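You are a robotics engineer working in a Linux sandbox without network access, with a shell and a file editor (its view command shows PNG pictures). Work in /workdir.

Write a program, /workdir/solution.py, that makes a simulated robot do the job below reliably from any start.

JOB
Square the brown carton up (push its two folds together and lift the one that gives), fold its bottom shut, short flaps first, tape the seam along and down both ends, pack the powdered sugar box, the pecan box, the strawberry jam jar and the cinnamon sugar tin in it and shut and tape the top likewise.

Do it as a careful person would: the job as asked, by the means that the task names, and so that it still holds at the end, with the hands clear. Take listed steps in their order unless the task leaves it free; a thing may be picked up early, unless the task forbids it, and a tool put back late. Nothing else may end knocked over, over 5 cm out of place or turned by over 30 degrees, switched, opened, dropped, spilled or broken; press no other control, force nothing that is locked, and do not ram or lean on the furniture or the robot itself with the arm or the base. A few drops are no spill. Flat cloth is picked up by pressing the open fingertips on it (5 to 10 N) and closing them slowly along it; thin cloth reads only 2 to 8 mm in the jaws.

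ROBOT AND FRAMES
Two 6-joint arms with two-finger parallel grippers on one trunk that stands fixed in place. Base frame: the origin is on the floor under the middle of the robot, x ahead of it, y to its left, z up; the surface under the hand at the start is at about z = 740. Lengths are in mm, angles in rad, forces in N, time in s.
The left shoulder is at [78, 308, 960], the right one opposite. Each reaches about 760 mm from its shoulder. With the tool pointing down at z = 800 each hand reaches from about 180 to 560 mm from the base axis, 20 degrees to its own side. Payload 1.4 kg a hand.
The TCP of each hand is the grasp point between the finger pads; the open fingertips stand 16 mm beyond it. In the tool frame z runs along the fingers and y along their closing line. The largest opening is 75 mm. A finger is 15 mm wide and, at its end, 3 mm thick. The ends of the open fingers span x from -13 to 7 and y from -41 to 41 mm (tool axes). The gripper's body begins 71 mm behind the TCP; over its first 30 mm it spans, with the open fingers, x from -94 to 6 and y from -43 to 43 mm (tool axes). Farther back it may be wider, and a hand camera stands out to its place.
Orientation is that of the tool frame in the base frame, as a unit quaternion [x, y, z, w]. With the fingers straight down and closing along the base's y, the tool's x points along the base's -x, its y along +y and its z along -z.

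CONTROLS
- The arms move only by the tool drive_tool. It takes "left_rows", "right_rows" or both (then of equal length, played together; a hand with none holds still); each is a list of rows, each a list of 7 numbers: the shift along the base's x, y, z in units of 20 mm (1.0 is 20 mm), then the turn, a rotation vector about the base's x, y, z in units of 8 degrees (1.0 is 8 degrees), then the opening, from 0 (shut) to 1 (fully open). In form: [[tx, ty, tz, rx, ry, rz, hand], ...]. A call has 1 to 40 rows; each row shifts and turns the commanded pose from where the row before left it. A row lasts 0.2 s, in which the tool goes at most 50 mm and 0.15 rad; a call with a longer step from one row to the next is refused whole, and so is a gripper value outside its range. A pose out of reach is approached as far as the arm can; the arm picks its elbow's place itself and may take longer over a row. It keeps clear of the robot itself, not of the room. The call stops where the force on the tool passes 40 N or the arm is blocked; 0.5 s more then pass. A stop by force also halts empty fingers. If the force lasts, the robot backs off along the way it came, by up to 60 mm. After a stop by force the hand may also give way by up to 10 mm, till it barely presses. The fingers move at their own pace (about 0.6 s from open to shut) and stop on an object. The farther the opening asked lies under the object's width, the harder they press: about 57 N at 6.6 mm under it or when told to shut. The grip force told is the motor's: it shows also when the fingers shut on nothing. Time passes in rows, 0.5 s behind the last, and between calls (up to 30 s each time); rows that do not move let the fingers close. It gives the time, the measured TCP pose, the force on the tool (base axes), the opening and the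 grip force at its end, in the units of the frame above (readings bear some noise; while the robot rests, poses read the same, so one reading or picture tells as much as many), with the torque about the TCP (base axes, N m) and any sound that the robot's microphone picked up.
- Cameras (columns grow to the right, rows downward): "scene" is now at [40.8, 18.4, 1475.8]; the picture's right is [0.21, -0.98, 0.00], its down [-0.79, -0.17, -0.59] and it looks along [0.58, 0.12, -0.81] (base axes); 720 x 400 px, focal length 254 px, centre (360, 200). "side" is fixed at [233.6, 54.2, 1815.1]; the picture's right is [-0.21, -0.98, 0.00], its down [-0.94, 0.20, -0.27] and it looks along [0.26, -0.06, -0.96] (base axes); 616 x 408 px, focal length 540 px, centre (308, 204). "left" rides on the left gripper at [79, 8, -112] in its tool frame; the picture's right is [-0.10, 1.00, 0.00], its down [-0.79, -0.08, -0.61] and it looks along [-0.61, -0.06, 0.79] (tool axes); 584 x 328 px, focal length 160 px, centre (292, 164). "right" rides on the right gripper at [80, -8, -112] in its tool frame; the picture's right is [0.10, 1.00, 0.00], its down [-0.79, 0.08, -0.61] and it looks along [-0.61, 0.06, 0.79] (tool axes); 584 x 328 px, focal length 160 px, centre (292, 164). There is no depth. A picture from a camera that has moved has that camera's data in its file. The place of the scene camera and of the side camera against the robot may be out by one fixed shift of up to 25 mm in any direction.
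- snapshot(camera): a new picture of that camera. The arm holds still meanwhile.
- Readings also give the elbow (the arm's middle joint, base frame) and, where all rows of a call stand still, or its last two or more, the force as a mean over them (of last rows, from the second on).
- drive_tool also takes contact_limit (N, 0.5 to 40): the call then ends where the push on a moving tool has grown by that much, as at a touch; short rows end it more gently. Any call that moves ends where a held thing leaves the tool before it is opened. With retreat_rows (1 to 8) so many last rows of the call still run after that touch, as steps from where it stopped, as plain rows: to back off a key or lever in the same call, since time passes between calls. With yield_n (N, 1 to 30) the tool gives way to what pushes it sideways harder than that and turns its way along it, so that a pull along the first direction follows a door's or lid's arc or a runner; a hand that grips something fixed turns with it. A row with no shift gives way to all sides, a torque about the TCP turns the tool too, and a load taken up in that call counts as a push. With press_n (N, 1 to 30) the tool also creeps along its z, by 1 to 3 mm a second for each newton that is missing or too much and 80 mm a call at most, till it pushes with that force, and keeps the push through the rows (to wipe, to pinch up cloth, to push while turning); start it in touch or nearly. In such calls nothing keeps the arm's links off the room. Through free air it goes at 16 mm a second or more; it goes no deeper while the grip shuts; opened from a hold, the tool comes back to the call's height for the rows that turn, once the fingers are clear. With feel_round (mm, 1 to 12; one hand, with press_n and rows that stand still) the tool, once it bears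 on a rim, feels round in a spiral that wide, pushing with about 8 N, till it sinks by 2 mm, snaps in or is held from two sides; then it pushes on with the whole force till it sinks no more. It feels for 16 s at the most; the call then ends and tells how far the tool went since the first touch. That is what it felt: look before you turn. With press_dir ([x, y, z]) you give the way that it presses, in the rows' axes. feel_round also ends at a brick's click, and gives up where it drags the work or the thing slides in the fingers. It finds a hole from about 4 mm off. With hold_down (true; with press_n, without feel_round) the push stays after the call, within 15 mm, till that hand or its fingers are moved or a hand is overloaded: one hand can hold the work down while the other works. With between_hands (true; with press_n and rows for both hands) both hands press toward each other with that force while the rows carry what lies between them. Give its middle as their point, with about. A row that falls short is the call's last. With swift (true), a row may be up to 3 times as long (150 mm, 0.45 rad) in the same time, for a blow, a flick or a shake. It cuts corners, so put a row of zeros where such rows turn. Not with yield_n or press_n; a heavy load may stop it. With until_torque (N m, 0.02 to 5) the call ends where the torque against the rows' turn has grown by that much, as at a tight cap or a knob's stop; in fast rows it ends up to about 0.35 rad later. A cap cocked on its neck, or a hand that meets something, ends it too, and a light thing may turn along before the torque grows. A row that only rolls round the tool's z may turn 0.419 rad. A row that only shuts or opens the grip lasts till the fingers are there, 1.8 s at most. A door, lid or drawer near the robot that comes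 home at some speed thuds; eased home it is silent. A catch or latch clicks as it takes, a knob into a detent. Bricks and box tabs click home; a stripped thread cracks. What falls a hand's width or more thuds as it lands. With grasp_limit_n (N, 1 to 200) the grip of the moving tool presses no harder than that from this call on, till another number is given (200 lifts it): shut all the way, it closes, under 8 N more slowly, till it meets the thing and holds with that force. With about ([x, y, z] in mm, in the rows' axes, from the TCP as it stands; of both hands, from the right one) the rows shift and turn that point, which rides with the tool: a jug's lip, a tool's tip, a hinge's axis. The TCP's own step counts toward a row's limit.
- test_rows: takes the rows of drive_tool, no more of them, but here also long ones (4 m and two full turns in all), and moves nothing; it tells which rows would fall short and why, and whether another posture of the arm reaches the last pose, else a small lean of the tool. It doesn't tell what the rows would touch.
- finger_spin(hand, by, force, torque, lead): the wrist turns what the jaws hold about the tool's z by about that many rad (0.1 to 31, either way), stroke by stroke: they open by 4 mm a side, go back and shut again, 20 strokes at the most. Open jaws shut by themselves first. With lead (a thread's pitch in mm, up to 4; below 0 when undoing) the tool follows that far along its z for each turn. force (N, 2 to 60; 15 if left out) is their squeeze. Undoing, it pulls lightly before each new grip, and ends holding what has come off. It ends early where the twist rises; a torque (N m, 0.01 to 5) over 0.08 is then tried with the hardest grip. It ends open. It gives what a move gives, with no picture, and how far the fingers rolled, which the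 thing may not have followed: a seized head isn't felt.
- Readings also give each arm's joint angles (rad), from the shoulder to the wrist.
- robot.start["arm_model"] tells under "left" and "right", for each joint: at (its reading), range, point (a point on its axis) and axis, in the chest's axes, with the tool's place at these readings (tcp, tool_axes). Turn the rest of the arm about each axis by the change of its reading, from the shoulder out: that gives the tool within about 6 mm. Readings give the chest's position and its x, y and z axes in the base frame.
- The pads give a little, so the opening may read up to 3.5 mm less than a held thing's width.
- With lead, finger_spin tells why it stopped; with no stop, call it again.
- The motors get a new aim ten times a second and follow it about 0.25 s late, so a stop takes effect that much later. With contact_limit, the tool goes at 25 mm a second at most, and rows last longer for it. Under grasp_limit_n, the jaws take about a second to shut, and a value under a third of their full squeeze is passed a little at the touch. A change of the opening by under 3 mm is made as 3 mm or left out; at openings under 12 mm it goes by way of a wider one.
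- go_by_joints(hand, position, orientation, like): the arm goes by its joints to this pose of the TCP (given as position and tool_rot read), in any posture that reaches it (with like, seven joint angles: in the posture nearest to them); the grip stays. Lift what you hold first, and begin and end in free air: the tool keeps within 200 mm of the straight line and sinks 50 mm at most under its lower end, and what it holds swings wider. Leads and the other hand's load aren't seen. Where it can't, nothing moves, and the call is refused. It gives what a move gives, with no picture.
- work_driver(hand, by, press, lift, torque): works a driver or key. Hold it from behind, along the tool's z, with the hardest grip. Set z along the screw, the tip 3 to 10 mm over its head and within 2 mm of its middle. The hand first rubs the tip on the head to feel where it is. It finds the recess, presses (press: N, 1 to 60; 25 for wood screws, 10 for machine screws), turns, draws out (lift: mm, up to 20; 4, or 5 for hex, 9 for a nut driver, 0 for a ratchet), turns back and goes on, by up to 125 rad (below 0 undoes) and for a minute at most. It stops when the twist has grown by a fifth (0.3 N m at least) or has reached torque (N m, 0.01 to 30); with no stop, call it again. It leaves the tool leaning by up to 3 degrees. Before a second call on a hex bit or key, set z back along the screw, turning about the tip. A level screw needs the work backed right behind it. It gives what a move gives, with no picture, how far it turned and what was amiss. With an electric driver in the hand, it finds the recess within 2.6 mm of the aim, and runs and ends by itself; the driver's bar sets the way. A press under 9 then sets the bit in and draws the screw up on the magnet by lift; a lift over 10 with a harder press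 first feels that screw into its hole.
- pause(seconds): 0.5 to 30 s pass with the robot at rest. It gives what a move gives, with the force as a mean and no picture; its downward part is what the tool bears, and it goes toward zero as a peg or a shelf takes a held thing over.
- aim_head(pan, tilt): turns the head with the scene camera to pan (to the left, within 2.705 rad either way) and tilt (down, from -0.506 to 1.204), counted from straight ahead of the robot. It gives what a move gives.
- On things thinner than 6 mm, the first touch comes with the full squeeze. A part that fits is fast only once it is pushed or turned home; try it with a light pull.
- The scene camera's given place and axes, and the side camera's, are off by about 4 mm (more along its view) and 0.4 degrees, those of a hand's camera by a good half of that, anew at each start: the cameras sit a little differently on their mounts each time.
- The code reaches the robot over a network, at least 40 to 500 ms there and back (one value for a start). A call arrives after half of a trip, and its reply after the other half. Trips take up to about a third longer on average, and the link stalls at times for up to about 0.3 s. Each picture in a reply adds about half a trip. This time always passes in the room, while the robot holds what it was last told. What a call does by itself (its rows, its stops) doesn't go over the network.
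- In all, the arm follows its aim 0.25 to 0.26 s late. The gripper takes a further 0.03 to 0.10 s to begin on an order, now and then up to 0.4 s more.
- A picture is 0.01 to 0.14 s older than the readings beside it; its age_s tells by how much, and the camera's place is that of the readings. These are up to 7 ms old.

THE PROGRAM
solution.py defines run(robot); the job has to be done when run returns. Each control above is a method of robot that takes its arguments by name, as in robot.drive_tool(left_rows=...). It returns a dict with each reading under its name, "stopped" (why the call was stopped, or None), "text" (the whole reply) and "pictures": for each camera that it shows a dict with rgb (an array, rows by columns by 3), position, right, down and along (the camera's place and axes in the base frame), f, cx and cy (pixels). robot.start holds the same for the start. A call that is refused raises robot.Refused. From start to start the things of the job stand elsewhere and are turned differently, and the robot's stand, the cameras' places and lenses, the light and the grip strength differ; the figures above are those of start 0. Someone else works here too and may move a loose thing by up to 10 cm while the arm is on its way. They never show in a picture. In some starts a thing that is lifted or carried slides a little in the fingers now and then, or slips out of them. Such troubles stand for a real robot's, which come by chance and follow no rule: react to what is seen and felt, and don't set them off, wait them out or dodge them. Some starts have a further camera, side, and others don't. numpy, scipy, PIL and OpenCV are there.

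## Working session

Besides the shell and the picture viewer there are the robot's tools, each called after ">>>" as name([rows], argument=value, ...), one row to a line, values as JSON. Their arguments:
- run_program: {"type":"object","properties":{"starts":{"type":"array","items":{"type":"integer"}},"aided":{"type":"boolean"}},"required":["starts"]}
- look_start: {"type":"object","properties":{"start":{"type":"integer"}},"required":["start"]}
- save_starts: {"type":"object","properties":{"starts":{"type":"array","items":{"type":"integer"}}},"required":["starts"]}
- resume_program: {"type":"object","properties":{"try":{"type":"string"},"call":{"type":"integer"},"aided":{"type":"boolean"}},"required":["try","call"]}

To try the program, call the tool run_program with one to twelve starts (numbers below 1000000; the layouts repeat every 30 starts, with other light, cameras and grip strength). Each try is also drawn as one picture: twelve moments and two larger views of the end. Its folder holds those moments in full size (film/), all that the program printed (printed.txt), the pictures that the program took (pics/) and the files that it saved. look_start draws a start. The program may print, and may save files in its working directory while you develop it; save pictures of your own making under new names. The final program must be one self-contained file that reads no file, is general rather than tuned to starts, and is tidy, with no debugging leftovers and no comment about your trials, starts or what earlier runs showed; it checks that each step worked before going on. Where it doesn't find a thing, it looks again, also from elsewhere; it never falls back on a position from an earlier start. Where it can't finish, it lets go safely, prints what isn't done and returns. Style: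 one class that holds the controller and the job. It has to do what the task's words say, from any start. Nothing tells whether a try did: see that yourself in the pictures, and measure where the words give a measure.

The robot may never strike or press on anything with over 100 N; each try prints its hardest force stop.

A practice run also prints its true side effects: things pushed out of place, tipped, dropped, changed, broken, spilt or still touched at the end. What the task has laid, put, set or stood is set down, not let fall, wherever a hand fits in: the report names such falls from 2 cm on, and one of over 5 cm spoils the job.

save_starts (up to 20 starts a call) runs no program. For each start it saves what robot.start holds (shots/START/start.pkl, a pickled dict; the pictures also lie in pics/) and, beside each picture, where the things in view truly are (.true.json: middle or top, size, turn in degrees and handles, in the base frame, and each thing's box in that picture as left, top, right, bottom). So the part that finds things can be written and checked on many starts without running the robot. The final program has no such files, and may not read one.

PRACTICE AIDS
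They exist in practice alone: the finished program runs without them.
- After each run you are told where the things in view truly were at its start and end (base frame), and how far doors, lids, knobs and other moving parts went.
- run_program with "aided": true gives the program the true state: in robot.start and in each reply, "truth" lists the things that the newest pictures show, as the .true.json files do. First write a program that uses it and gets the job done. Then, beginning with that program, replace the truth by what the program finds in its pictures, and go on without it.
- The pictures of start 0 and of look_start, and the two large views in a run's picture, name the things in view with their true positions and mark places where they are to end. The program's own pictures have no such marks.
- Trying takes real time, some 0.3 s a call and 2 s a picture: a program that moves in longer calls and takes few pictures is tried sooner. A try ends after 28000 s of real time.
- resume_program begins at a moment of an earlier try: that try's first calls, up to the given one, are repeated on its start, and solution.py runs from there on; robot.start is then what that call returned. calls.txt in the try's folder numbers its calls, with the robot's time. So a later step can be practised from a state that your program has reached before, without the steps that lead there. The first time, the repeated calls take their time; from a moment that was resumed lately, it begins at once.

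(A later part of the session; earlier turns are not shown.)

>>> run_program(starts=[30,33,39,46,51,56], aided=true)

```text
start 30: the program ran to its end; ended at 743 s after 388 calls; force stops 0; side effects: none; picture: runs/092_start30/film.png
truly, at the start (base frame, mm): brown carton middle [454.0, -240.0, 742.0], turned -102.0 degrees; powdered sugar box middle [575.0, 171.0, 762.0], turned -152.0 degrees; brown carton inside top [405.0, -230.0, 813.0], turned -102.0 degrees; pecan box middle [491.0, 125.0, 760.0], turned -152.0 degrees; strawberry jam jar middle [622.0, 85.0, 766.0], turned -152.0 degrees; cinnamon sugar tin middle [538.0, 39.0, 764.0], turned -152.0 degrees; brown carton left bottom flap middle [374.0, -193.0, 748.0], turned to 0.0 degrees (shut 90.0, open 0.0); brown carton front bottom flap middle [364.0, -221.0, 742.0], turned to 0.0 degrees (shut 90.0, open 0.0); brown carton left wall middle [460.0, -211.0, 748.0], turned to 2.0 degrees (shut 90.0, open 0.0); brown carton back bottom flap middle [335.0, -358.0, 751.0], turned to 0.0 degrees (shut 90.0, open 0.0); brown carton back wall middle [424.0, -377.0, 751.0], turned to 178.0 degrees (shut 90.0, open 0.0); yellow napkin middle [486.0, 499.0, 764.0], its own corners [[453.0, 529.0, 741.0], [474.0, 381.0, 745.0], [515.0, 525.0, 799.0], [494.0, 623.0, 729.0]], 22% lying open; brown carton left top flap middle [545.0, -229.0, 748.0], turned to 0.0 degrees (shut 90.0, open 0.0); brown carton front top flap middle [543.0, -260.0, 742.0], turned to 0.0 degrees (shut 90.0, open 0.0); brown carton back top flap middle [514.0, -396.0, 751.0], turned to 0.0 degrees (shut 90.0, open 0.0); toppings tray middle [556.0, 106.0, 746.0], turned -152.0 degrees
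truly, at the end (base frame, mm): brown carton middle [383.0, -281.0, 866.0], turned -63.0 degrees; powdered sugar box middle [575.0, 171.0, 762.0], turned -152.0 degrees; brown carton inside top [447.0, -248.0, 916.0], turned -63.0 degrees; pecan box middle [491.0, 125.0, 760.0], turned -152.0 degrees; strawberry jam jar middle [622.0, 85.0, 766.0], turned -152.0 degrees; cinnamon sugar tin middle [538.0, 39.0, 764.0], turned -152.0 degrees; brown carton front bottom flap middle [415.0, -265.0, 922.0], turned to 89.7 degrees (shut 90.0, open 0.0); brown carton right bottom flap middle [479.0, -309.0, 918.0], turned to 89.7 degrees (shut 90.0, open 0.0); brown carton right wall middle [495.0, -341.0, 866.0], turned to 87.8 degrees (shut 90.0, open 0.0); brown carton back bottom flap middle [481.0, -236.0, 922.0], turned to 89.5 degrees (shut 90.0, open 0.0); brown carton front top flap middle [383.0, -281.0, 775.0], turned to -0.4 degrees (shut 90.0, open 0.0); brown carton left bottom flap middle [417.0, -192.0, 918.0], turned to 89.7 degrees (shut 90.0, open 0.0); brown carton right top flap middle [495.0, -341.0, 779.0], turned to 0.0 degrees (shut 90.0, open 0.0); yellow napkin middle [486.0, 499.0, 764.0], its own corners [[453.0, 529.0, 741.0], [474.0, 381.0, 745.0], [515.0, 525.0, 799.0], [494.0, 623.0, 729.0]], 22% lying open; brown carton back wall middle [513.0, -220.0, 866.0], turned to 92.2 degrees (shut 90.0, open 0.0); brown carton left wall middle [401.0, -160.0, 866.0], turned to 87.8 degrees (shut 90.0, open 0.0)
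truly, parts that move: brown carton left bottom flap turns from 90 (shut) to 0 (open) degrees: 0 at the start, 0 to 156.3 on the way, 89.7 at the end; brown carton front bottom flap turns from 90 (shut) to 0 (open) degrees: 0 at the start, -1.6 to 90.4 on the way, 89.7 at the end; brown carton left wall turns from 90 (shut) to 0 (open) degrees: 2 at the start, 2 to 135 on the way, 87.8 at the end; brown carton back bottom flap turns from 90 (shut) to 0 (open) degrees: 0 at the start, -2.5 to 90.4 on the way, 89.5 at the end; brown carton back wall turns from 90 (shut) to 0 (open) degrees: 178 at the start, 45 to 178 on the way, 92.2 at the end; brown carton left top flap turns from 90 (shut) to 0 (open) degrees: 0 at the start, 0 to 0 on the way, -0 at the end; brown carton front top flap turns from 90 (shut) to 0 (open) degrees: 0 at the start, -1.3 to 6.4 on the way, -0.4 at the end; brown carton back top flap turns from 90 (shut) to 0 (open) degrees: 0 at the start, -1.7 to 1.9 on the way, 1.2 at the end
Trouble with "fold the long bottom flaps": no tape shows on the flaps
Trouble with "fold the long bottom flaps": the left fingers have missed the flap
Trouble with "fold the long bottom flaps": the left fingers have missed the flap
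Trouble with "fold the long bottom flaps": the left fingers have missed the flap
Trouble with "fold the long bottom flaps": the left fingers have missed the flap
Not done: fold the long bottom flaps; tape the bottom; turn the carton over; pack the things; fold the short top flaps; fold the long top flaps; tape the top; put the tape gun back
fith@0 lata@5 sqca@27 stca@74 fosh@95 fosh@110 folo@125! fosh@231 folo@272! folo@287! folo@320! folo@353! end@388 real 438s cpu 32 | c 448,-250,126 yaw -63 th 88 bB=90 fB=90 lB=90

start 33: the program ran to its end; ended at 735 s after 370 calls; force stops 0; side effects: none; picture: runs/092_start33/film.png
truly, at the start (base frame, mm): brown carton middle [520.0, -86.0, 742.0], turned -83.0 degrees; powdered sugar box middle [468.0, 283.0, 762.0], turned -99.0 degrees; brown carton inside top [471.0, -92.0, 813.0], turned -83.0 degrees; pecan box middle [453.0, 188.0, 760.0], turned -99.0 degrees; strawberry jam jar middle [565.0, 268.0, 766.0], turned -99.0 degrees; cinnamon sugar tin middle [550.0, 173.0, 764.0], turned -99.0 degrees; brown carton front bottom flap middle [429.0, -97.0, 742.0], turned to 0.0 degrees (shut 90.0, open 0.0); brown carton left bottom flap middle [430.0, -67.0, 748.0], turned to 0.0 degrees (shut 90.0, open 0.0); brown carton back bottom flap middle [446.0, -236.0, 751.0], turned to 0.0 degrees (shut 90.0, open 0.0); brown carton left wall middle [516.0, -57.0, 748.0], turned to 2.0 degrees (shut 90.0, open 0.0); brown carton back wall middle [537.0, -225.0, 751.0], turned to 178.0 degrees (shut 90.0, open 0.0); brown carton left top flap middle [603.0, -46.0, 748.0], turned to 0.0 degrees (shut 90.0, open 0.0); brown carton front top flap middle [611.0, -75.0, 742.0], turned to 0.0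 degrees (shut 90.0, open 0.0); yellow napkin middle [536.0, 549.0, 764.0], its own corners [[503.0, 579.0, 741.0], [524.0, 431.0, 745.0], [565.0, 575.0, 799.0], [544.0, 673.0, 729.0]], 22% lying open; brown carton back top flap middle [628.0, -214.0, 751.0], turned to 0.0 degrees (shut 90.0, open 0.0); toppings tray middle [508.0, 228.0, 746.0], turned -99.0 degrees
truly, at the end (base frame, mm): brown carton middle [373.0, -266.0, 866.0], turned -57.0 degrees; powdered sugar box middle [468.0, 283.0, 762.0], turned -99.0 degrees; brown carton inside top [434.0, -227.0, 916.0], turned -57.0 degrees; pecan box middle [453.0, 188.0, 760.0], turned -99.0 degrees; strawberry jam jar middle [565.0, 268.0, 766.0], turned -99.0 degrees; cinnamon sugar tin middle [550.0, 173.0, 764.0], turned -99.0 degrees; brown carton front bottom flap middle [403.0, -246.0, 922.0], turned to 89.7 degrees (shut 90.0, open 0.0); brown carton right bottom flap middle [467.0, -281.0, 918.0], turned to 89.7 degrees (shut 90.0, open 0.0); brown carton right wall middle [488.0, -310.0, 866.0], turned to 92.2 degrees (shut 90.0, open 0.0); brown carton front top flap middle [374.0, -265.0, 775.0], turned to 0.9 degrees (shut 90.0, open 0.0); brown carton back bottom flap middle [461.0, -202.0, 922.0], turned to 89.7 degrees (shut 90.0, open 0.0); brown carton left bottom flap middle [398.0, -168.0, 918.0], turned to 89.7 degrees (shut 90.0, open 0.0); brown carton right top flap middle [487.0, -310.0, 779.0], turned to 0.9 degrees (shut 90.0, open 0.0); brown carton left wall middle [377.0, -139.0, 866.0], turned to 92.2 degrees (shut 90.0, open 0.0); brown carton back wall middle [491.0, -183.0, 866.0], turned to 87.8 degrees (shut 90.0, open 0.0); yellow napkin middle [536.0, 549.0, 764.0], its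 own corners [[503.0, 579.0, 741.0], [524.0, 431.0, 745.0], [565.0, 575.0, 799.0], [544.0, 673.0, 729.0]], 22% lying open
truly, parts that move: brown carton front bottom flap turns from 90 (shut) to 0 (open) degrees: 0 at the start, 0 to 90.4 on the way, 89.7 at the end; brown carton left bottom flap turns from 90 (shut) to 0 (open) degrees: 0 at the start, 0 to 157.6 on the way, 89.7 at the end; brown carton back bottom flap turns from 90 (shut) to 0 (open) degrees: 0 at the start, -1.5 to 90.6 on the way, 89.7 at the end; brown carton left wall turns from 90 (shut) to 0 (open) degrees: 2 at the start, 2 to 135 on the way, 92.2 at the end; brown carton back wall turns from 90 (shut) to 0 (open) degrees: 178 at the start, 45 to 178 on the way, 87.8 at the end; brown carton left top flap turns from 90 (shut) to 0 (open) degrees: 0 at the start, 0 to 0.1 on the way, 0.1 at the end; brown carton front top flap turns from 90 (shut) to 0 (open) degrees: 0 at the start, -1.2 to 7 on the way, 0.9 at the end; brown carton back top flap turns from 90 (shut) to 0 (open) degrees: 0 at the start, -1.3 to 2.3 on the way, 1.1 at the end
Trouble with "tape the bottom": the carton is not where it was
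Trouble with "tape the bottom": stopped in row 17 (right hand): the held thing left the tool; the commanded pose is now the measured one
Trouble with "tape the bottom": the tape gun is not where it was
Trouble with "tape the bottom": the tape gun is not where it was
Trouble with "tape the bottom": the tape gun is not where it was
Trouble with "tape the bottom": the tape gun is not where it was
Trouble with "tape the bottom": the tape gun is not where it was
Trouble with "tape the bottom": the tape gun is not where it was
fith@0 lata@5 sqca@25 stca@69 fosh@92 fosh@107 folo@121 tabo@213 tabo@256! tabo@285! tabo@289! tabo@315! tabo@326! tabo@337! tabo@348! tabo@359! end@370 real 431s cpu 35 | c 432,-225,126 yaw -57 th 92

start 39: the program ran to its end; ended at 79 s after 49 calls; force stops 2, the hardest at 40 N; side effects: none; picture: runs/092_start39/film.png
truly, at the start (base frame, mm): brown carton middle [487.0, -318.0, 742.0], turned -119.0 degrees; powdered sugar box middle [396.0, 40.0, 762.0], turned -67.0 degrees; brown carton inside top [444.0, -294.0, 813.0], turned -119.0 degrees; pecan box middle [434.0, -48.0, 760.0], turned -67.0 degrees; strawberry jam jar middle [486.0, 78.0, 766.0], turned -67.0 degrees; cinnamon sugar tin middle [524.0, -10.0, 764.0], turned -67.0 degrees; brown carton back bottom flap middle [340.0, -397.0, 751.0], turned to 0.0 degrees (shut 90.0, open 0.0); yellow napkin middle [486.0, 449.0, 764.0], its own corners [[453.0, 479.0, 741.0], [474.0, 331.0, 745.0], [515.0, 475.0, 799.0], [494.0, 573.0, 729.0]], 22% lying open; brown carton front bottom flap middle [407.0, -274.0, 742.0], turned to 0.0 degrees (shut 90.0, open 0.0); brown carton left bottom flap middle [425.0, -249.0, 748.0], turned to 0.0 degrees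 (shut 90.0, open 0.0); brown carton back wall middle [420.0, -441.0, 751.0], turned to 178.0 degrees (shut 90.0, open 0.0); brown carton left wall middle [502.0, -291.0, 748.0], turned to 2.0 degrees (shut 90.0, open 0.0); brown carton back top flap middle [500.0, -484.0, 751.0], turned to 0.0 degrees (shut 90.0, open 0.0); brown carton front top flap middle [567.0, -362.0, 742.0], turned to 0.0 degrees (shut 90.0, open 0.0); brown carton left top flap middle [578.0, -334.0, 748.0], turned to 0.0 degrees (shut 90.0, open 0.0)
truly, at the end (base frame, mm): brown carton middle [487.0, -318.0, 742.0], turned -119.0 degrees; powdered sugar box middle [396.0, 40.0, 762.0], turned -67.0 degrees; brown carton inside top [444.0, -294.0, 813.0], turned -119.0 degrees; pecan box middle [434.0, -48.0, 760.0], turned -67.0 degrees; strawberry jam jar middle [486.0, 78.0, 766.0], turned -67.0 degrees; cinnamon sugar tin middle [524.0, -10.0, 764.0], turned -67.0 degrees; brown carton back bottom flap middle [340.0, -397.0, 751.0], turned to 0.0 degrees (shut 90.0, open 0.0); brown carton back wall middle [420.0, -441.0, 751.0], turned to 178.0 degrees (shut 90.0, open 0.0); yellow napkin middle [486.0, 449.0, 764.0], its own corners [[453.0, 479.0, 741.0], [474.0, 331.0, 745.0], [515.0, 475.0, 799.0], [494.0, 573.0, 729.0]], 22% lying open; brown carton back top flap middle [500.0, -484.0, 751.0], turned to 0.0 degrees (shut 90.0, open 0.0); brown carton front bottom flap middle [407.0, -274.0, 742.0], turned to 0.0 degrees (shut 90.0, open 0.0); brown carton left bottom flap middle [425.0, -249.0, 748.0], turned to 0.0 degrees (shut 90.0, open 0.0); brown carton left wall middle [502.0, -291.0, 748.0], turned to 2.0 degrees (shut 90.0, open 0.0); brown carton front top flap middle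 [567.0, -362.0, 742.0], turned to 0.0 degrees (shut 90.0, open 0.0); brown carton left top flap middle [578.0, -334.0, 748.0], turned to 0.0 degrees (shut 90.0, open 0.0); red tape gun middle [534.0, -659.0, 769.0], turned 35.0 degrees
truly, parts that move: brown carton back bottom flap turns from 90 (shut) to 0 (open) degrees: 0 at the start, 0 to 0 on the way, 0 at the end; brown carton front bottom flap turns from 90 (shut) to 0 (open) degrees: 0 at the start, 0 to 0 on the way, 0 at the end; brown carton left bottom flap turns from 90 (shut) to 0 (open) degrees: 0 at the start, 0 to 0 on the way, 0 at the end; brown carton back wall turns from 90 (shut) to 0 (open) degrees: 178 at the start, 178 to 178 on the way, 178 at the end; brown carton left wall turns from 90 (shut) to 0 (open) degrees: 2 at the start, 2 to 2 on the way, 2 at the end; brown carton back top flap turns from 90 (shut) to 0 (open) degrees: 0 at the start, 0 to 0 on the way, 0 at the end; brown carton front top flap turns from 90 (shut) to 0 (open) degrees: 0 at the start, 0 to 0 on the way, 0 at the end; brown carton left top flap turns from 90 (shut) to 0 (open) degrees: 0 at the start, 0 to 0 on the way, 0 at the end
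Trouble with "lay the tape gun ready": stopped in row 3 (right hand): the force on the tool passed its limit at 40 N 
Trouble with "lay the tape gun ready": the tape gun has been moved
Trouble with "lay the tape gun ready": stopped in row 3 (right hand): the force on the tool passed its limit at 40 N 
Trouble with "lay the tape gun ready": the right fingers have missed the tape gun
Not done: lay the tape gun ready; square the carton up; stand the carton up; fold the short bottom flaps; fold the long bottom flaps; tape the bottom; turn the carton over; pack the things; fold the short top flaps; fold the long top flaps; tape the top; put the tape gun back
fith@0 lata@5! lata@16! lata@29! lata@34! end@49 real 36s cpu 6 | c 453,-379,6 yaw -119 th 2

start 46: the program ran to its end; ended at 1076 s after 512 calls; force stops 3, the hardest at 40 N; side effects: gc gun is still touched; picture: runs/092_start46/film.png
truly, at the start (base frame, mm): brown carton middle [428.0, -101.0, 742.0], turned -83.0 degrees; powdered sugar box middle [394.0, 249.0, 762.0], turned -34.0 degrees; brown carton inside top [379.0, -106.0, 813.0], turned -83.0 degrees; pecan box middle [473.0, 196.0, 760.0], turned -34.0 degrees; strawberry jam jar middle [448.0, 331.0, 766.0], turned -34.0 degrees; cinnamon sugar tin middle [528.0, 277.0, 764.0], turned -34.0 degrees; brown carton left bottom flap middle [338.0, -81.0, 748.0], turned to 0.0 degrees (shut 90.0, open 0.0); brown carton front bottom flap middle [337.0, -111.0, 742.0], turned to 0.0 degrees (shut 90.0, open 0.0); brown carton left wall middle [425.0, -71.0, 748.0], turned to 2.0 degrees (shut 90.0, open 0.0); brown carton back bottom flap middle [353.0, -250.0, 751.0], turned to 0.0 degrees (shut 90.0, open 0.0);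 brown carton left top flap middle [511.0, -61.0, 748.0], turned to 0.0 degrees (shut 90.0, open 0.0); brown carton back wall middle [444.0, -240.0, 751.0], turned to 178.0 degrees (shut 90.0, open 0.0); brown carton front top flap middle [519.0, -91.0, 742.0], turned to 0.0 degrees (shut 90.0, open 0.0); brown carton back top flap middle [535.0, -230.0, 751.0], turned to 0.0 degrees (shut 90.0, open 0.0); yellow napkin middle [436.0, 649.0, 764.0], its own corners [[403.0, 679.0, 741.0], [424.0, 531.0, 745.0], [465.0, 675.0, 799.0], [444.0, 773.0, 729.0]], 22% lying open; toppings tray middle [460.0, 262.0, 746.0], turned -34.0 degrees
truly, at the end (base frame, mm): brown carton middle [453.0, -64.0, 866.0], turned -49.0 degrees; powdered sugar box middle [484.0, 187.0, 762.0], turned -24.0 degrees; brown carton inside top [507.0, -17.0, 916.0], turned -49.0 degrees; pecan box middle [533.0, 175.0, 760.0], turned -24.0 degrees; strawberry jam jar middle [463.0, 315.0, 766.0], turned -25.0 degrees; cinnamon sugar tin middle [507.0, 264.0, 771.0], turned -61.0 degrees; red tape gun middle [297.0, -416.0, 960.0], turned 151.0 degrees; yellow napkin middle [436.0, 649.0, 764.0], its own corners [[403.0, 679.0, 741.0], [424.0, 531.0, 745.0], [465.0, 675.0, 799.0], [444.0, 773.0, 729.0]], 22% lying open; toppings tray middle [486.0, 248.0, 746.0], turned -24.0 degrees; brown carton left wall middle [442.0, 60.0, 866.0], turned to 89.1 degrees (shut 90.0, open 0.0); brown carton front bottom flap middle [480.0, -41.0, 922.0], turned to 90.0 degrees (shut 90.0, open 0.0); brown carton right bottom flap middle [551.0, -68.0, 918.0], turned to 89.7 degrees (shut 90.0, open 0.0); brown carton right wall middle [574.0, -95.0, 866.0], turned to 89.1 degrees (shut 90.0, open 0.0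); brown carton left bottom flap middle [465.0, 32.0, 918.0], turned to 89.7 degrees (shut 90.0, open 0.0); brown carton front top flap middle [455.0, -62.0, 775.0], turned to 5.0 degrees (shut 90.0, open 0.0); brown carton left top flap middle [442.0, 60.0, 779.0], turned to -0.0 degrees (shut 90.0, open 0.0)
truly, parts that move: brown carton left bottom flap turns from 90 (shut) to 0 (open) degrees: 0 at the start, -0.3 to 157.9 on the way, 89.7 at the end; brown carton front bottom flap turns from 90 (shut) to 0 (open) degrees: 0 at the start, -0.4 to 90.4 on the way, 90 at the end; brown carton left wall turns from 90 (shut) to 0 (open) degrees: 2 at the start, 2 to 135 on the way, 89.1 at the end; brown carton back bottom flap turns from 90 (shut) to 0 (open) degrees: 0 at the start, -2.4 to 90.5 on the way, 90 at the end; brown carton left top flap turns from 90 (shut) to 0 (open) degrees: 0 at the start, 0 to 0 on the way, -0 at the end; brown carton back wall turns from 90 (shut) to 0 (open) degrees: 178 at the start, 45 to 178 on the way, 90.9 at the end; brown carton front top flap turns from 90 (shut) to 0 (open) degrees: 0 at the start, -5.4 to 12.5 on the way, 5 at the end; brown carton back top flap turns from 90 (shut) to 0 (open) degrees: 0 at the start, -1.3 to 6.5 on the way, 0.4 at the end
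Trouble with "fold the long bottom flaps": the carton is not where it was
Trouble with "fold the short bottom flaps": stopped in row 4 (left hand): the force on the tool passed its limit at 40 N 
While backing off: stopped in row 6 (left hand): the force on the tool passed its limit at 40 N 
Trouble with "fold the short bottom flaps": a pose is out of reach
While backing off: a pose is out of reach
Trouble with "fold the short bottom flaps": a pose is out of reach
While backing off: a pose is out of reach
Trouble with "fold the short bottom flaps": a pose is out of reach
While backing off: a pose is out of reach
Trouble with "fold the long bottom flaps": the left fingers have missed the flap
Trouble with "fold the long bottom flaps": a pose is out of reach
While backing off: a pose is out of reach
While backing off: a pose is out of reach
Trouble with "stand the carton up": stopped in row 7 (left hand): the force on the tool passed its limit at 40 N 
fith@0 lata@10 sqca@29 stca@91 fosh@112 fosh@129 folo@146! fosh@250! fosh@263! fosh@267! fosh@271! fosh@275 folo@310! fosh@341 folo@374! stca@494! end@512 real 632s cpu 50 | c 508,-18,126 yaw -49 th 89 fB=90 lB=90 fT=5

start 51: the program ran to its end; ended at 771 s after 396 calls; force stops 0; side effects: none; picture: runs/092_start51/film.png
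truly, at the start (base frame, mm): brown carton middle [431.0, -176.0, 742.0], turned -63.0 degrees; powdered sugar box middle [359.0, 239.0, 762.0], turned -124.0 degrees; brown carton inside top [387.0, -199.0, 813.0], turned -63.0 degrees; pecan box middle [305.0, 159.0, 760.0], turned -124.0 degrees; strawberry jam jar middle [440.0, 184.0, 766.0], turned -124.0 degrees; cinnamon sugar tin middle [386.0, 104.0, 764.0], turned -124.0 degrees; brown carton left bottom flap middle [339.0, -189.0, 748.0], turned to 0.0 degrees (shut 90.0, open 0.0); brown carton left wall middle [417.0, -149.0, 748.0], turned to 2.0 degrees (shut 90.0, open 0.0); brown carton front bottom flap middle [350.0, -218.0, 742.0], turned to 0.0 degrees (shut 90.0, open 0.0); brown carton left top flap middle [495.0, -109.0, 748.0], turned to 0.0 degrees (shut 90.0, open 0.0); brown carton front top flap middle [512.0, -134.0, 742.0], turned to 0.0 degrees (shut 90.0, open 0.0); brown carton back bottom flap middle [414.0, -342.0, 751.0], turned to 0.0 degrees (shut 90.0, open 0.0); brown carton back wall middle [495.0, -300.0, 751.0], turned to 178.0 degrees (shut 90.0, open 0.0); toppings tray middle [371.0, 172.0, 746.0], turned -124.0 degrees; brown carton back top flap middle [576.0, -258.0, 751.0], turned to 0.0 degrees (shut 90.0, open 0.0); carton leaflet middle [755.0, -246.0, 873.0], turned -83.0 degrees
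truly, at the end (base frame, mm): brown carton middle [355.0, -331.0, 866.0], turned -5.0 degrees; powdered sugar box middle [359.0, 239.0, 762.0], turned -124.0 degrees; brown carton inside top [362.0, -260.0, 916.0], turned -5.0 degrees; pecan box middle [305.0, 159.0, 760.0], turned -124.0 degrees; strawberry jam jar middle [440.0, 184.0, 766.0], turned -124.0 degrees; cinnamon sugar tin middle [386.0, 104.0, 764.0], turned -124.0 degrees; brown carton front bottom flap middle [358.0, -303.0, 944.0], turned to 52.0 degrees (shut 90.0, open 0.0); brown carton left bottom flap middle [299.0, -256.0, 919.0], turned to 88.7 degrees (shut 90.0, open 0.0); brown carton right bottom flap middle [431.0, -265.0, 919.0], turned to 88.7 degrees (shut 90.0, open 0.0); brown carton back bottom flap middle [372.0, -217.0, 944.0], turned to 52.8 degrees (shut 90.0, open 0.0); brown carton left wall middle [264.0, -251.0, 866.0], turned to 87.2 degrees (shut 90.0, open 0.0); brown carton front top flap middle [355.0, -330.0, 775.0], turned to 1.6 degrees (shut 90.0, open 0.0); yellow napkin middle [436.0, 499.0, 764.0], its own corners [[403.0, 529.0, 741.0], [424.0, 381.0, 745.0], [465.0, 525.0, 799.0], [444.0, 623.0, 729.0]], 22% lying open; brown carton back wall middle [375.0, -189.0, 866.0], turned to 92.8 degrees (shut 90.0, open 0.0); brown carton left top flap middle [264.0, -251.0, 779.0], turned to 0.0 degrees (shut 90.0, open 0.0); brown carton right top flap middle [466.0, -270.0, 779.0], turned to -0.0 degrees (shut 90.0, open 0.0)
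truly, parts that move: brown carton left bottom flap turns from 90 (shut) to 0 (open) degrees: 0 at the start, -0.3 to 157.4 on the way, 88.7 at the end; brown carton left wall turns from 90 (shut) to 0 (open) degrees: 2 at the start, 2 to 135 on the way, 87.2 at the end; brown carton front bottom flap turns from 90 (shut) to 0 (open) degrees: 0 at the start, -1.2 to 90.3 on the way, 52 at the end; brown carton left top flap turns from 90 (shut) to 0 (open) degrees: 0 at the start, 0 to 0 on the way, 0 at the end; brown carton front top flap turns from 90 (shut) to 0 (open) degrees: 0 at the start, -1.6 to 6.8 on the way, 1.6 at the end; brown carton back bottom flap turns from 90 (shut) to 0 (open) degrees: 0 at the start, -1.6 to 90.4 on the way, 52.8 at the end; brown carton back wall turns from 90 (shut) to 0 (open) degrees: 178 at the start, 45 to 178 on the way, 92.8 at the end; brown carton back top flap turns from 90 (shut) to 0 (open) degrees: 0 at the start, -2.3 to 2.9 on the way, 1 at the end
Trouble with "fold the long bottom flaps": the long flaps have sprung open
Trouble with "fold the long bottom flaps": a pose is out of reach
While backing off: a pose is out of reach
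Trouble with "fold the short bottom flaps": a pose is out of reach
Trouble with "fold the long bottom flaps": a pose is out of reach
While backing off: a pose is out of reach
Trouble with "fold the short bottom flaps": a pose is out of reach
While backing off: a pose is out of reach
Trouble with "fold the long bottom flaps": a pose is out of reach
While backing off: a pose is out of reach
While backing off: a pose is out of reach
Trouble with "fold the long bottom flaps": a pose is out of reach
While backing off: a pose is out of reach
Not done: fold the long bottom flaps; tape the bottom; turn the carton over; pack the things; fold the short top flaps; fold the long top flaps; tape the top; put the tape gun back
fith@0 lata@5 sqca@26 stca@78 fosh@101 fosh@116 folo@131! folo@223! fosh@323! folo@366! fosh@370! folo@381! folo@389! end@396 real 448s cpu 35 | c 365,-260,126 yaw -5 th 87 bB=53 fB=52 lB=89 rB=89

start 56: the program ran to its end; ended at 692 s after 328 calls; force stops 0; side effects: brunch carton is still touched; picture: runs/092_start56/film.png
truly, at the start (base frame, mm): brown carton middle [520.0, -248.0, 742.0], turned -122.0 degrees; powdered sugar box middle [588.0, 75.0, 762.0], turned 117.0 degrees; brown carton inside top [478.0, -221.0, 813.0], turned -122.0 degrees; pecan box middle [545.0, 161.0, 760.0], turned 117.0 degrees; strawberry jam jar middle [500.0, 31.0, 766.0], turned 117.0 degrees; cinnamon sugar tin middle [457.0, 117.0, 764.0], turned 117.0 degrees; yellow napkin middle [536.0, 449.0, 764.0], its own corners [[503.0, 479.0, 741.0], [524.0, 331.0, 745.0], [565.0, 475.0, 799.0], [544.0, 573.0, 729.0]], 22% lying open; brown carton back bottom flap middle [368.0, -318.0, 751.0], turned to 0.0 degrees (shut 90.0,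 open 0.0); brown carton front bottom flap middle [443.0, -199.0, 742.0], turned to 0.0 degrees (shut 90.0, open 0.0); brown carton left bottom flap middle [462.0, -176.0, 748.0], turned to 0.0 degrees (shut 90.0, open 0.0); brown carton back wall middle [446.0, -366.0, 751.0], turned to 178.0 degrees (shut 90.0, open 0.0); brown carton left wall middle [536.0, -222.0, 748.0], turned to 2.0 degrees (shut 90.0, open 0.0); brown carton back top flap middle [523.0, -415.0, 751.0], turned to 0.0 degrees (shut 90.0, open 0.0); brown carton left top flap middle [610.0, -269.0, 748.0], turned to 0.0 degrees (shut 90.0, open 0.0); brown carton front top flap middle [598.0, -297.0, 742.0], turned to 0.0 degrees (shut 90.0, open 0.0)
truly, at the end (base frame, mm): brown carton middle [229.0, -168.0, 842.0], turned -54.0 degrees; powdered sugar box middle [588.0, 75.0, 762.0], turned 117.0 degrees; brown carton inside top [268.0, -125.0, 907.0], turned -54.0 degrees; pecan box middle [545.0, 161.0, 760.0], turned 117.0 degrees; strawberry jam jar middle [500.0, 31.0, 766.0], turned 117.0 degrees; cinnamon sugar tin middle [457.0, 117.0, 764.0], turned 117.0 degrees; brown carton right wall middle [344.0, -209.0, 879.0], turned to 87.6 degrees (shut 90.0, open 0.0); brown carton right bottom flap middle [308.0, -179.0, 923.0], turned to 88.6 degrees (shut 90.0, open 0.0); brown carton right top flap middle [371.0, -209.0, 796.0], turned to 0.0 degrees (shut 90.0, open 0.0); brown carton front bottom flap middle [227.0, -151.0, 922.0], turned to 52.7 degrees (shut 90.0, open 0.0); yellow napkin middle [536.0, 449.0, 764.0], its own corners [[503.0, 479.0, 741.0], [524.0, 331.0, 745.0], [565.0, 475.0, 799.0], [544.0, 573.0, 729.0]], 22% lying open; brown carton back bottom flap middle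 [296.0, -104.0, 945.0], turned to 53.0 degrees (shut 90.0, open 0.0); brown carton front top flap middle [258.0, -168.0, 755.0], turned to 0.5 degrees (shut 90.0, open 0.0); red tape gun middle [541.0, -572.0, 769.0], turned 29.0 degrees; brown carton back wall middle [342.0, -86.0, 878.0], turned to 92.4 degrees (shut 90.0, open 0.0); brown carton left bottom flap middle [230.0, -75.0, 898.0], turned to 88.6 degrees (shut 90.0, open 0.0)
truly, parts that move: brown carton back bottom flap turns from 90 (shut) to 0 (open) degrees: 0 at the start, -4.1 to 90.4 on the way, 53 at the end; brown carton front bottom flap turns from 90 (shut) to 0 (open) degrees: 0 at the start, -1.6 to 90.3 on the way, 52.7 at the end; brown carton left bottom flap turns from 90 (shut) to 0 (open) degrees: 0 at the start, 0 to 156.3 on the way, 88.6 at the end; brown carton back wall turns from 90 (shut) to 0 (open) degrees: 178 at the start, 45 to 178 on the way, 92.4 at the end; brown carton left wall turns from 90 (shut) to 0 (open) degrees: 2 at the start, 2 to 135 on the way, 87.6 at the end; brown carton back top flap turns from 90 (shut) to 0 (open) degrees: 0 at the start, -3.1 to 2.8 on the way, 0.6 at the end; brown carton left top flap turns from 90 (shut) to 0 (open) degrees: 0 at the start, 0 to 0 on the way, -0 at the end; brown carton front top flap turns from 90 (shut) to 0 (open) degrees: 0 at the start, -0.6 to 9.6 on the way, 0.5 at the end
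Trouble with "stand the carton up": a pose is out of reach
Trouble with "fold the long bottom flaps": no tape shows on the flaps
Trouble with "fold the short bottom flaps": a pose is out of reach
Trouble with "fold the short bottom flaps": a pose is out of reach
While backing off: a pose is out of reach
Trouble with "fold the short bottom flaps": a pose is out of reach
Trouble with "fold the short bottom flaps": a pose is out of reach
While backing off: a pose is out of reach
While backing off: a pose is out of reach
Trouble with "fold the short bottom flaps": a pose is out of reach
While backing off: a pose is out of reach
While backing off: a pose is out of reach
Trouble with "fold the short bottom flaps": a pose is out of reach
While backing off: a pose is out of reach
While backing off: a pose is out of reach
Not done: fold the short bottom flaps; fold the long bottom flaps; tape the bottom; turn the carton over; pack the things; fold the short top flaps; fold the long top flaps; tape the top; put the tape gun back
fith@0 lata@5 sqca@25 stca@85! stca@95 fosh@123 fosh@138 folo@155! fosh@277! fosh@293! fosh@300! fosh@307! fosh@314! fosh@321! end@328 real 431s cpu 37 | c 285,-127,120 yaw -54 th 90 up[19,-95,24] bB=53 fB=53 lB=89 rB=89
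```

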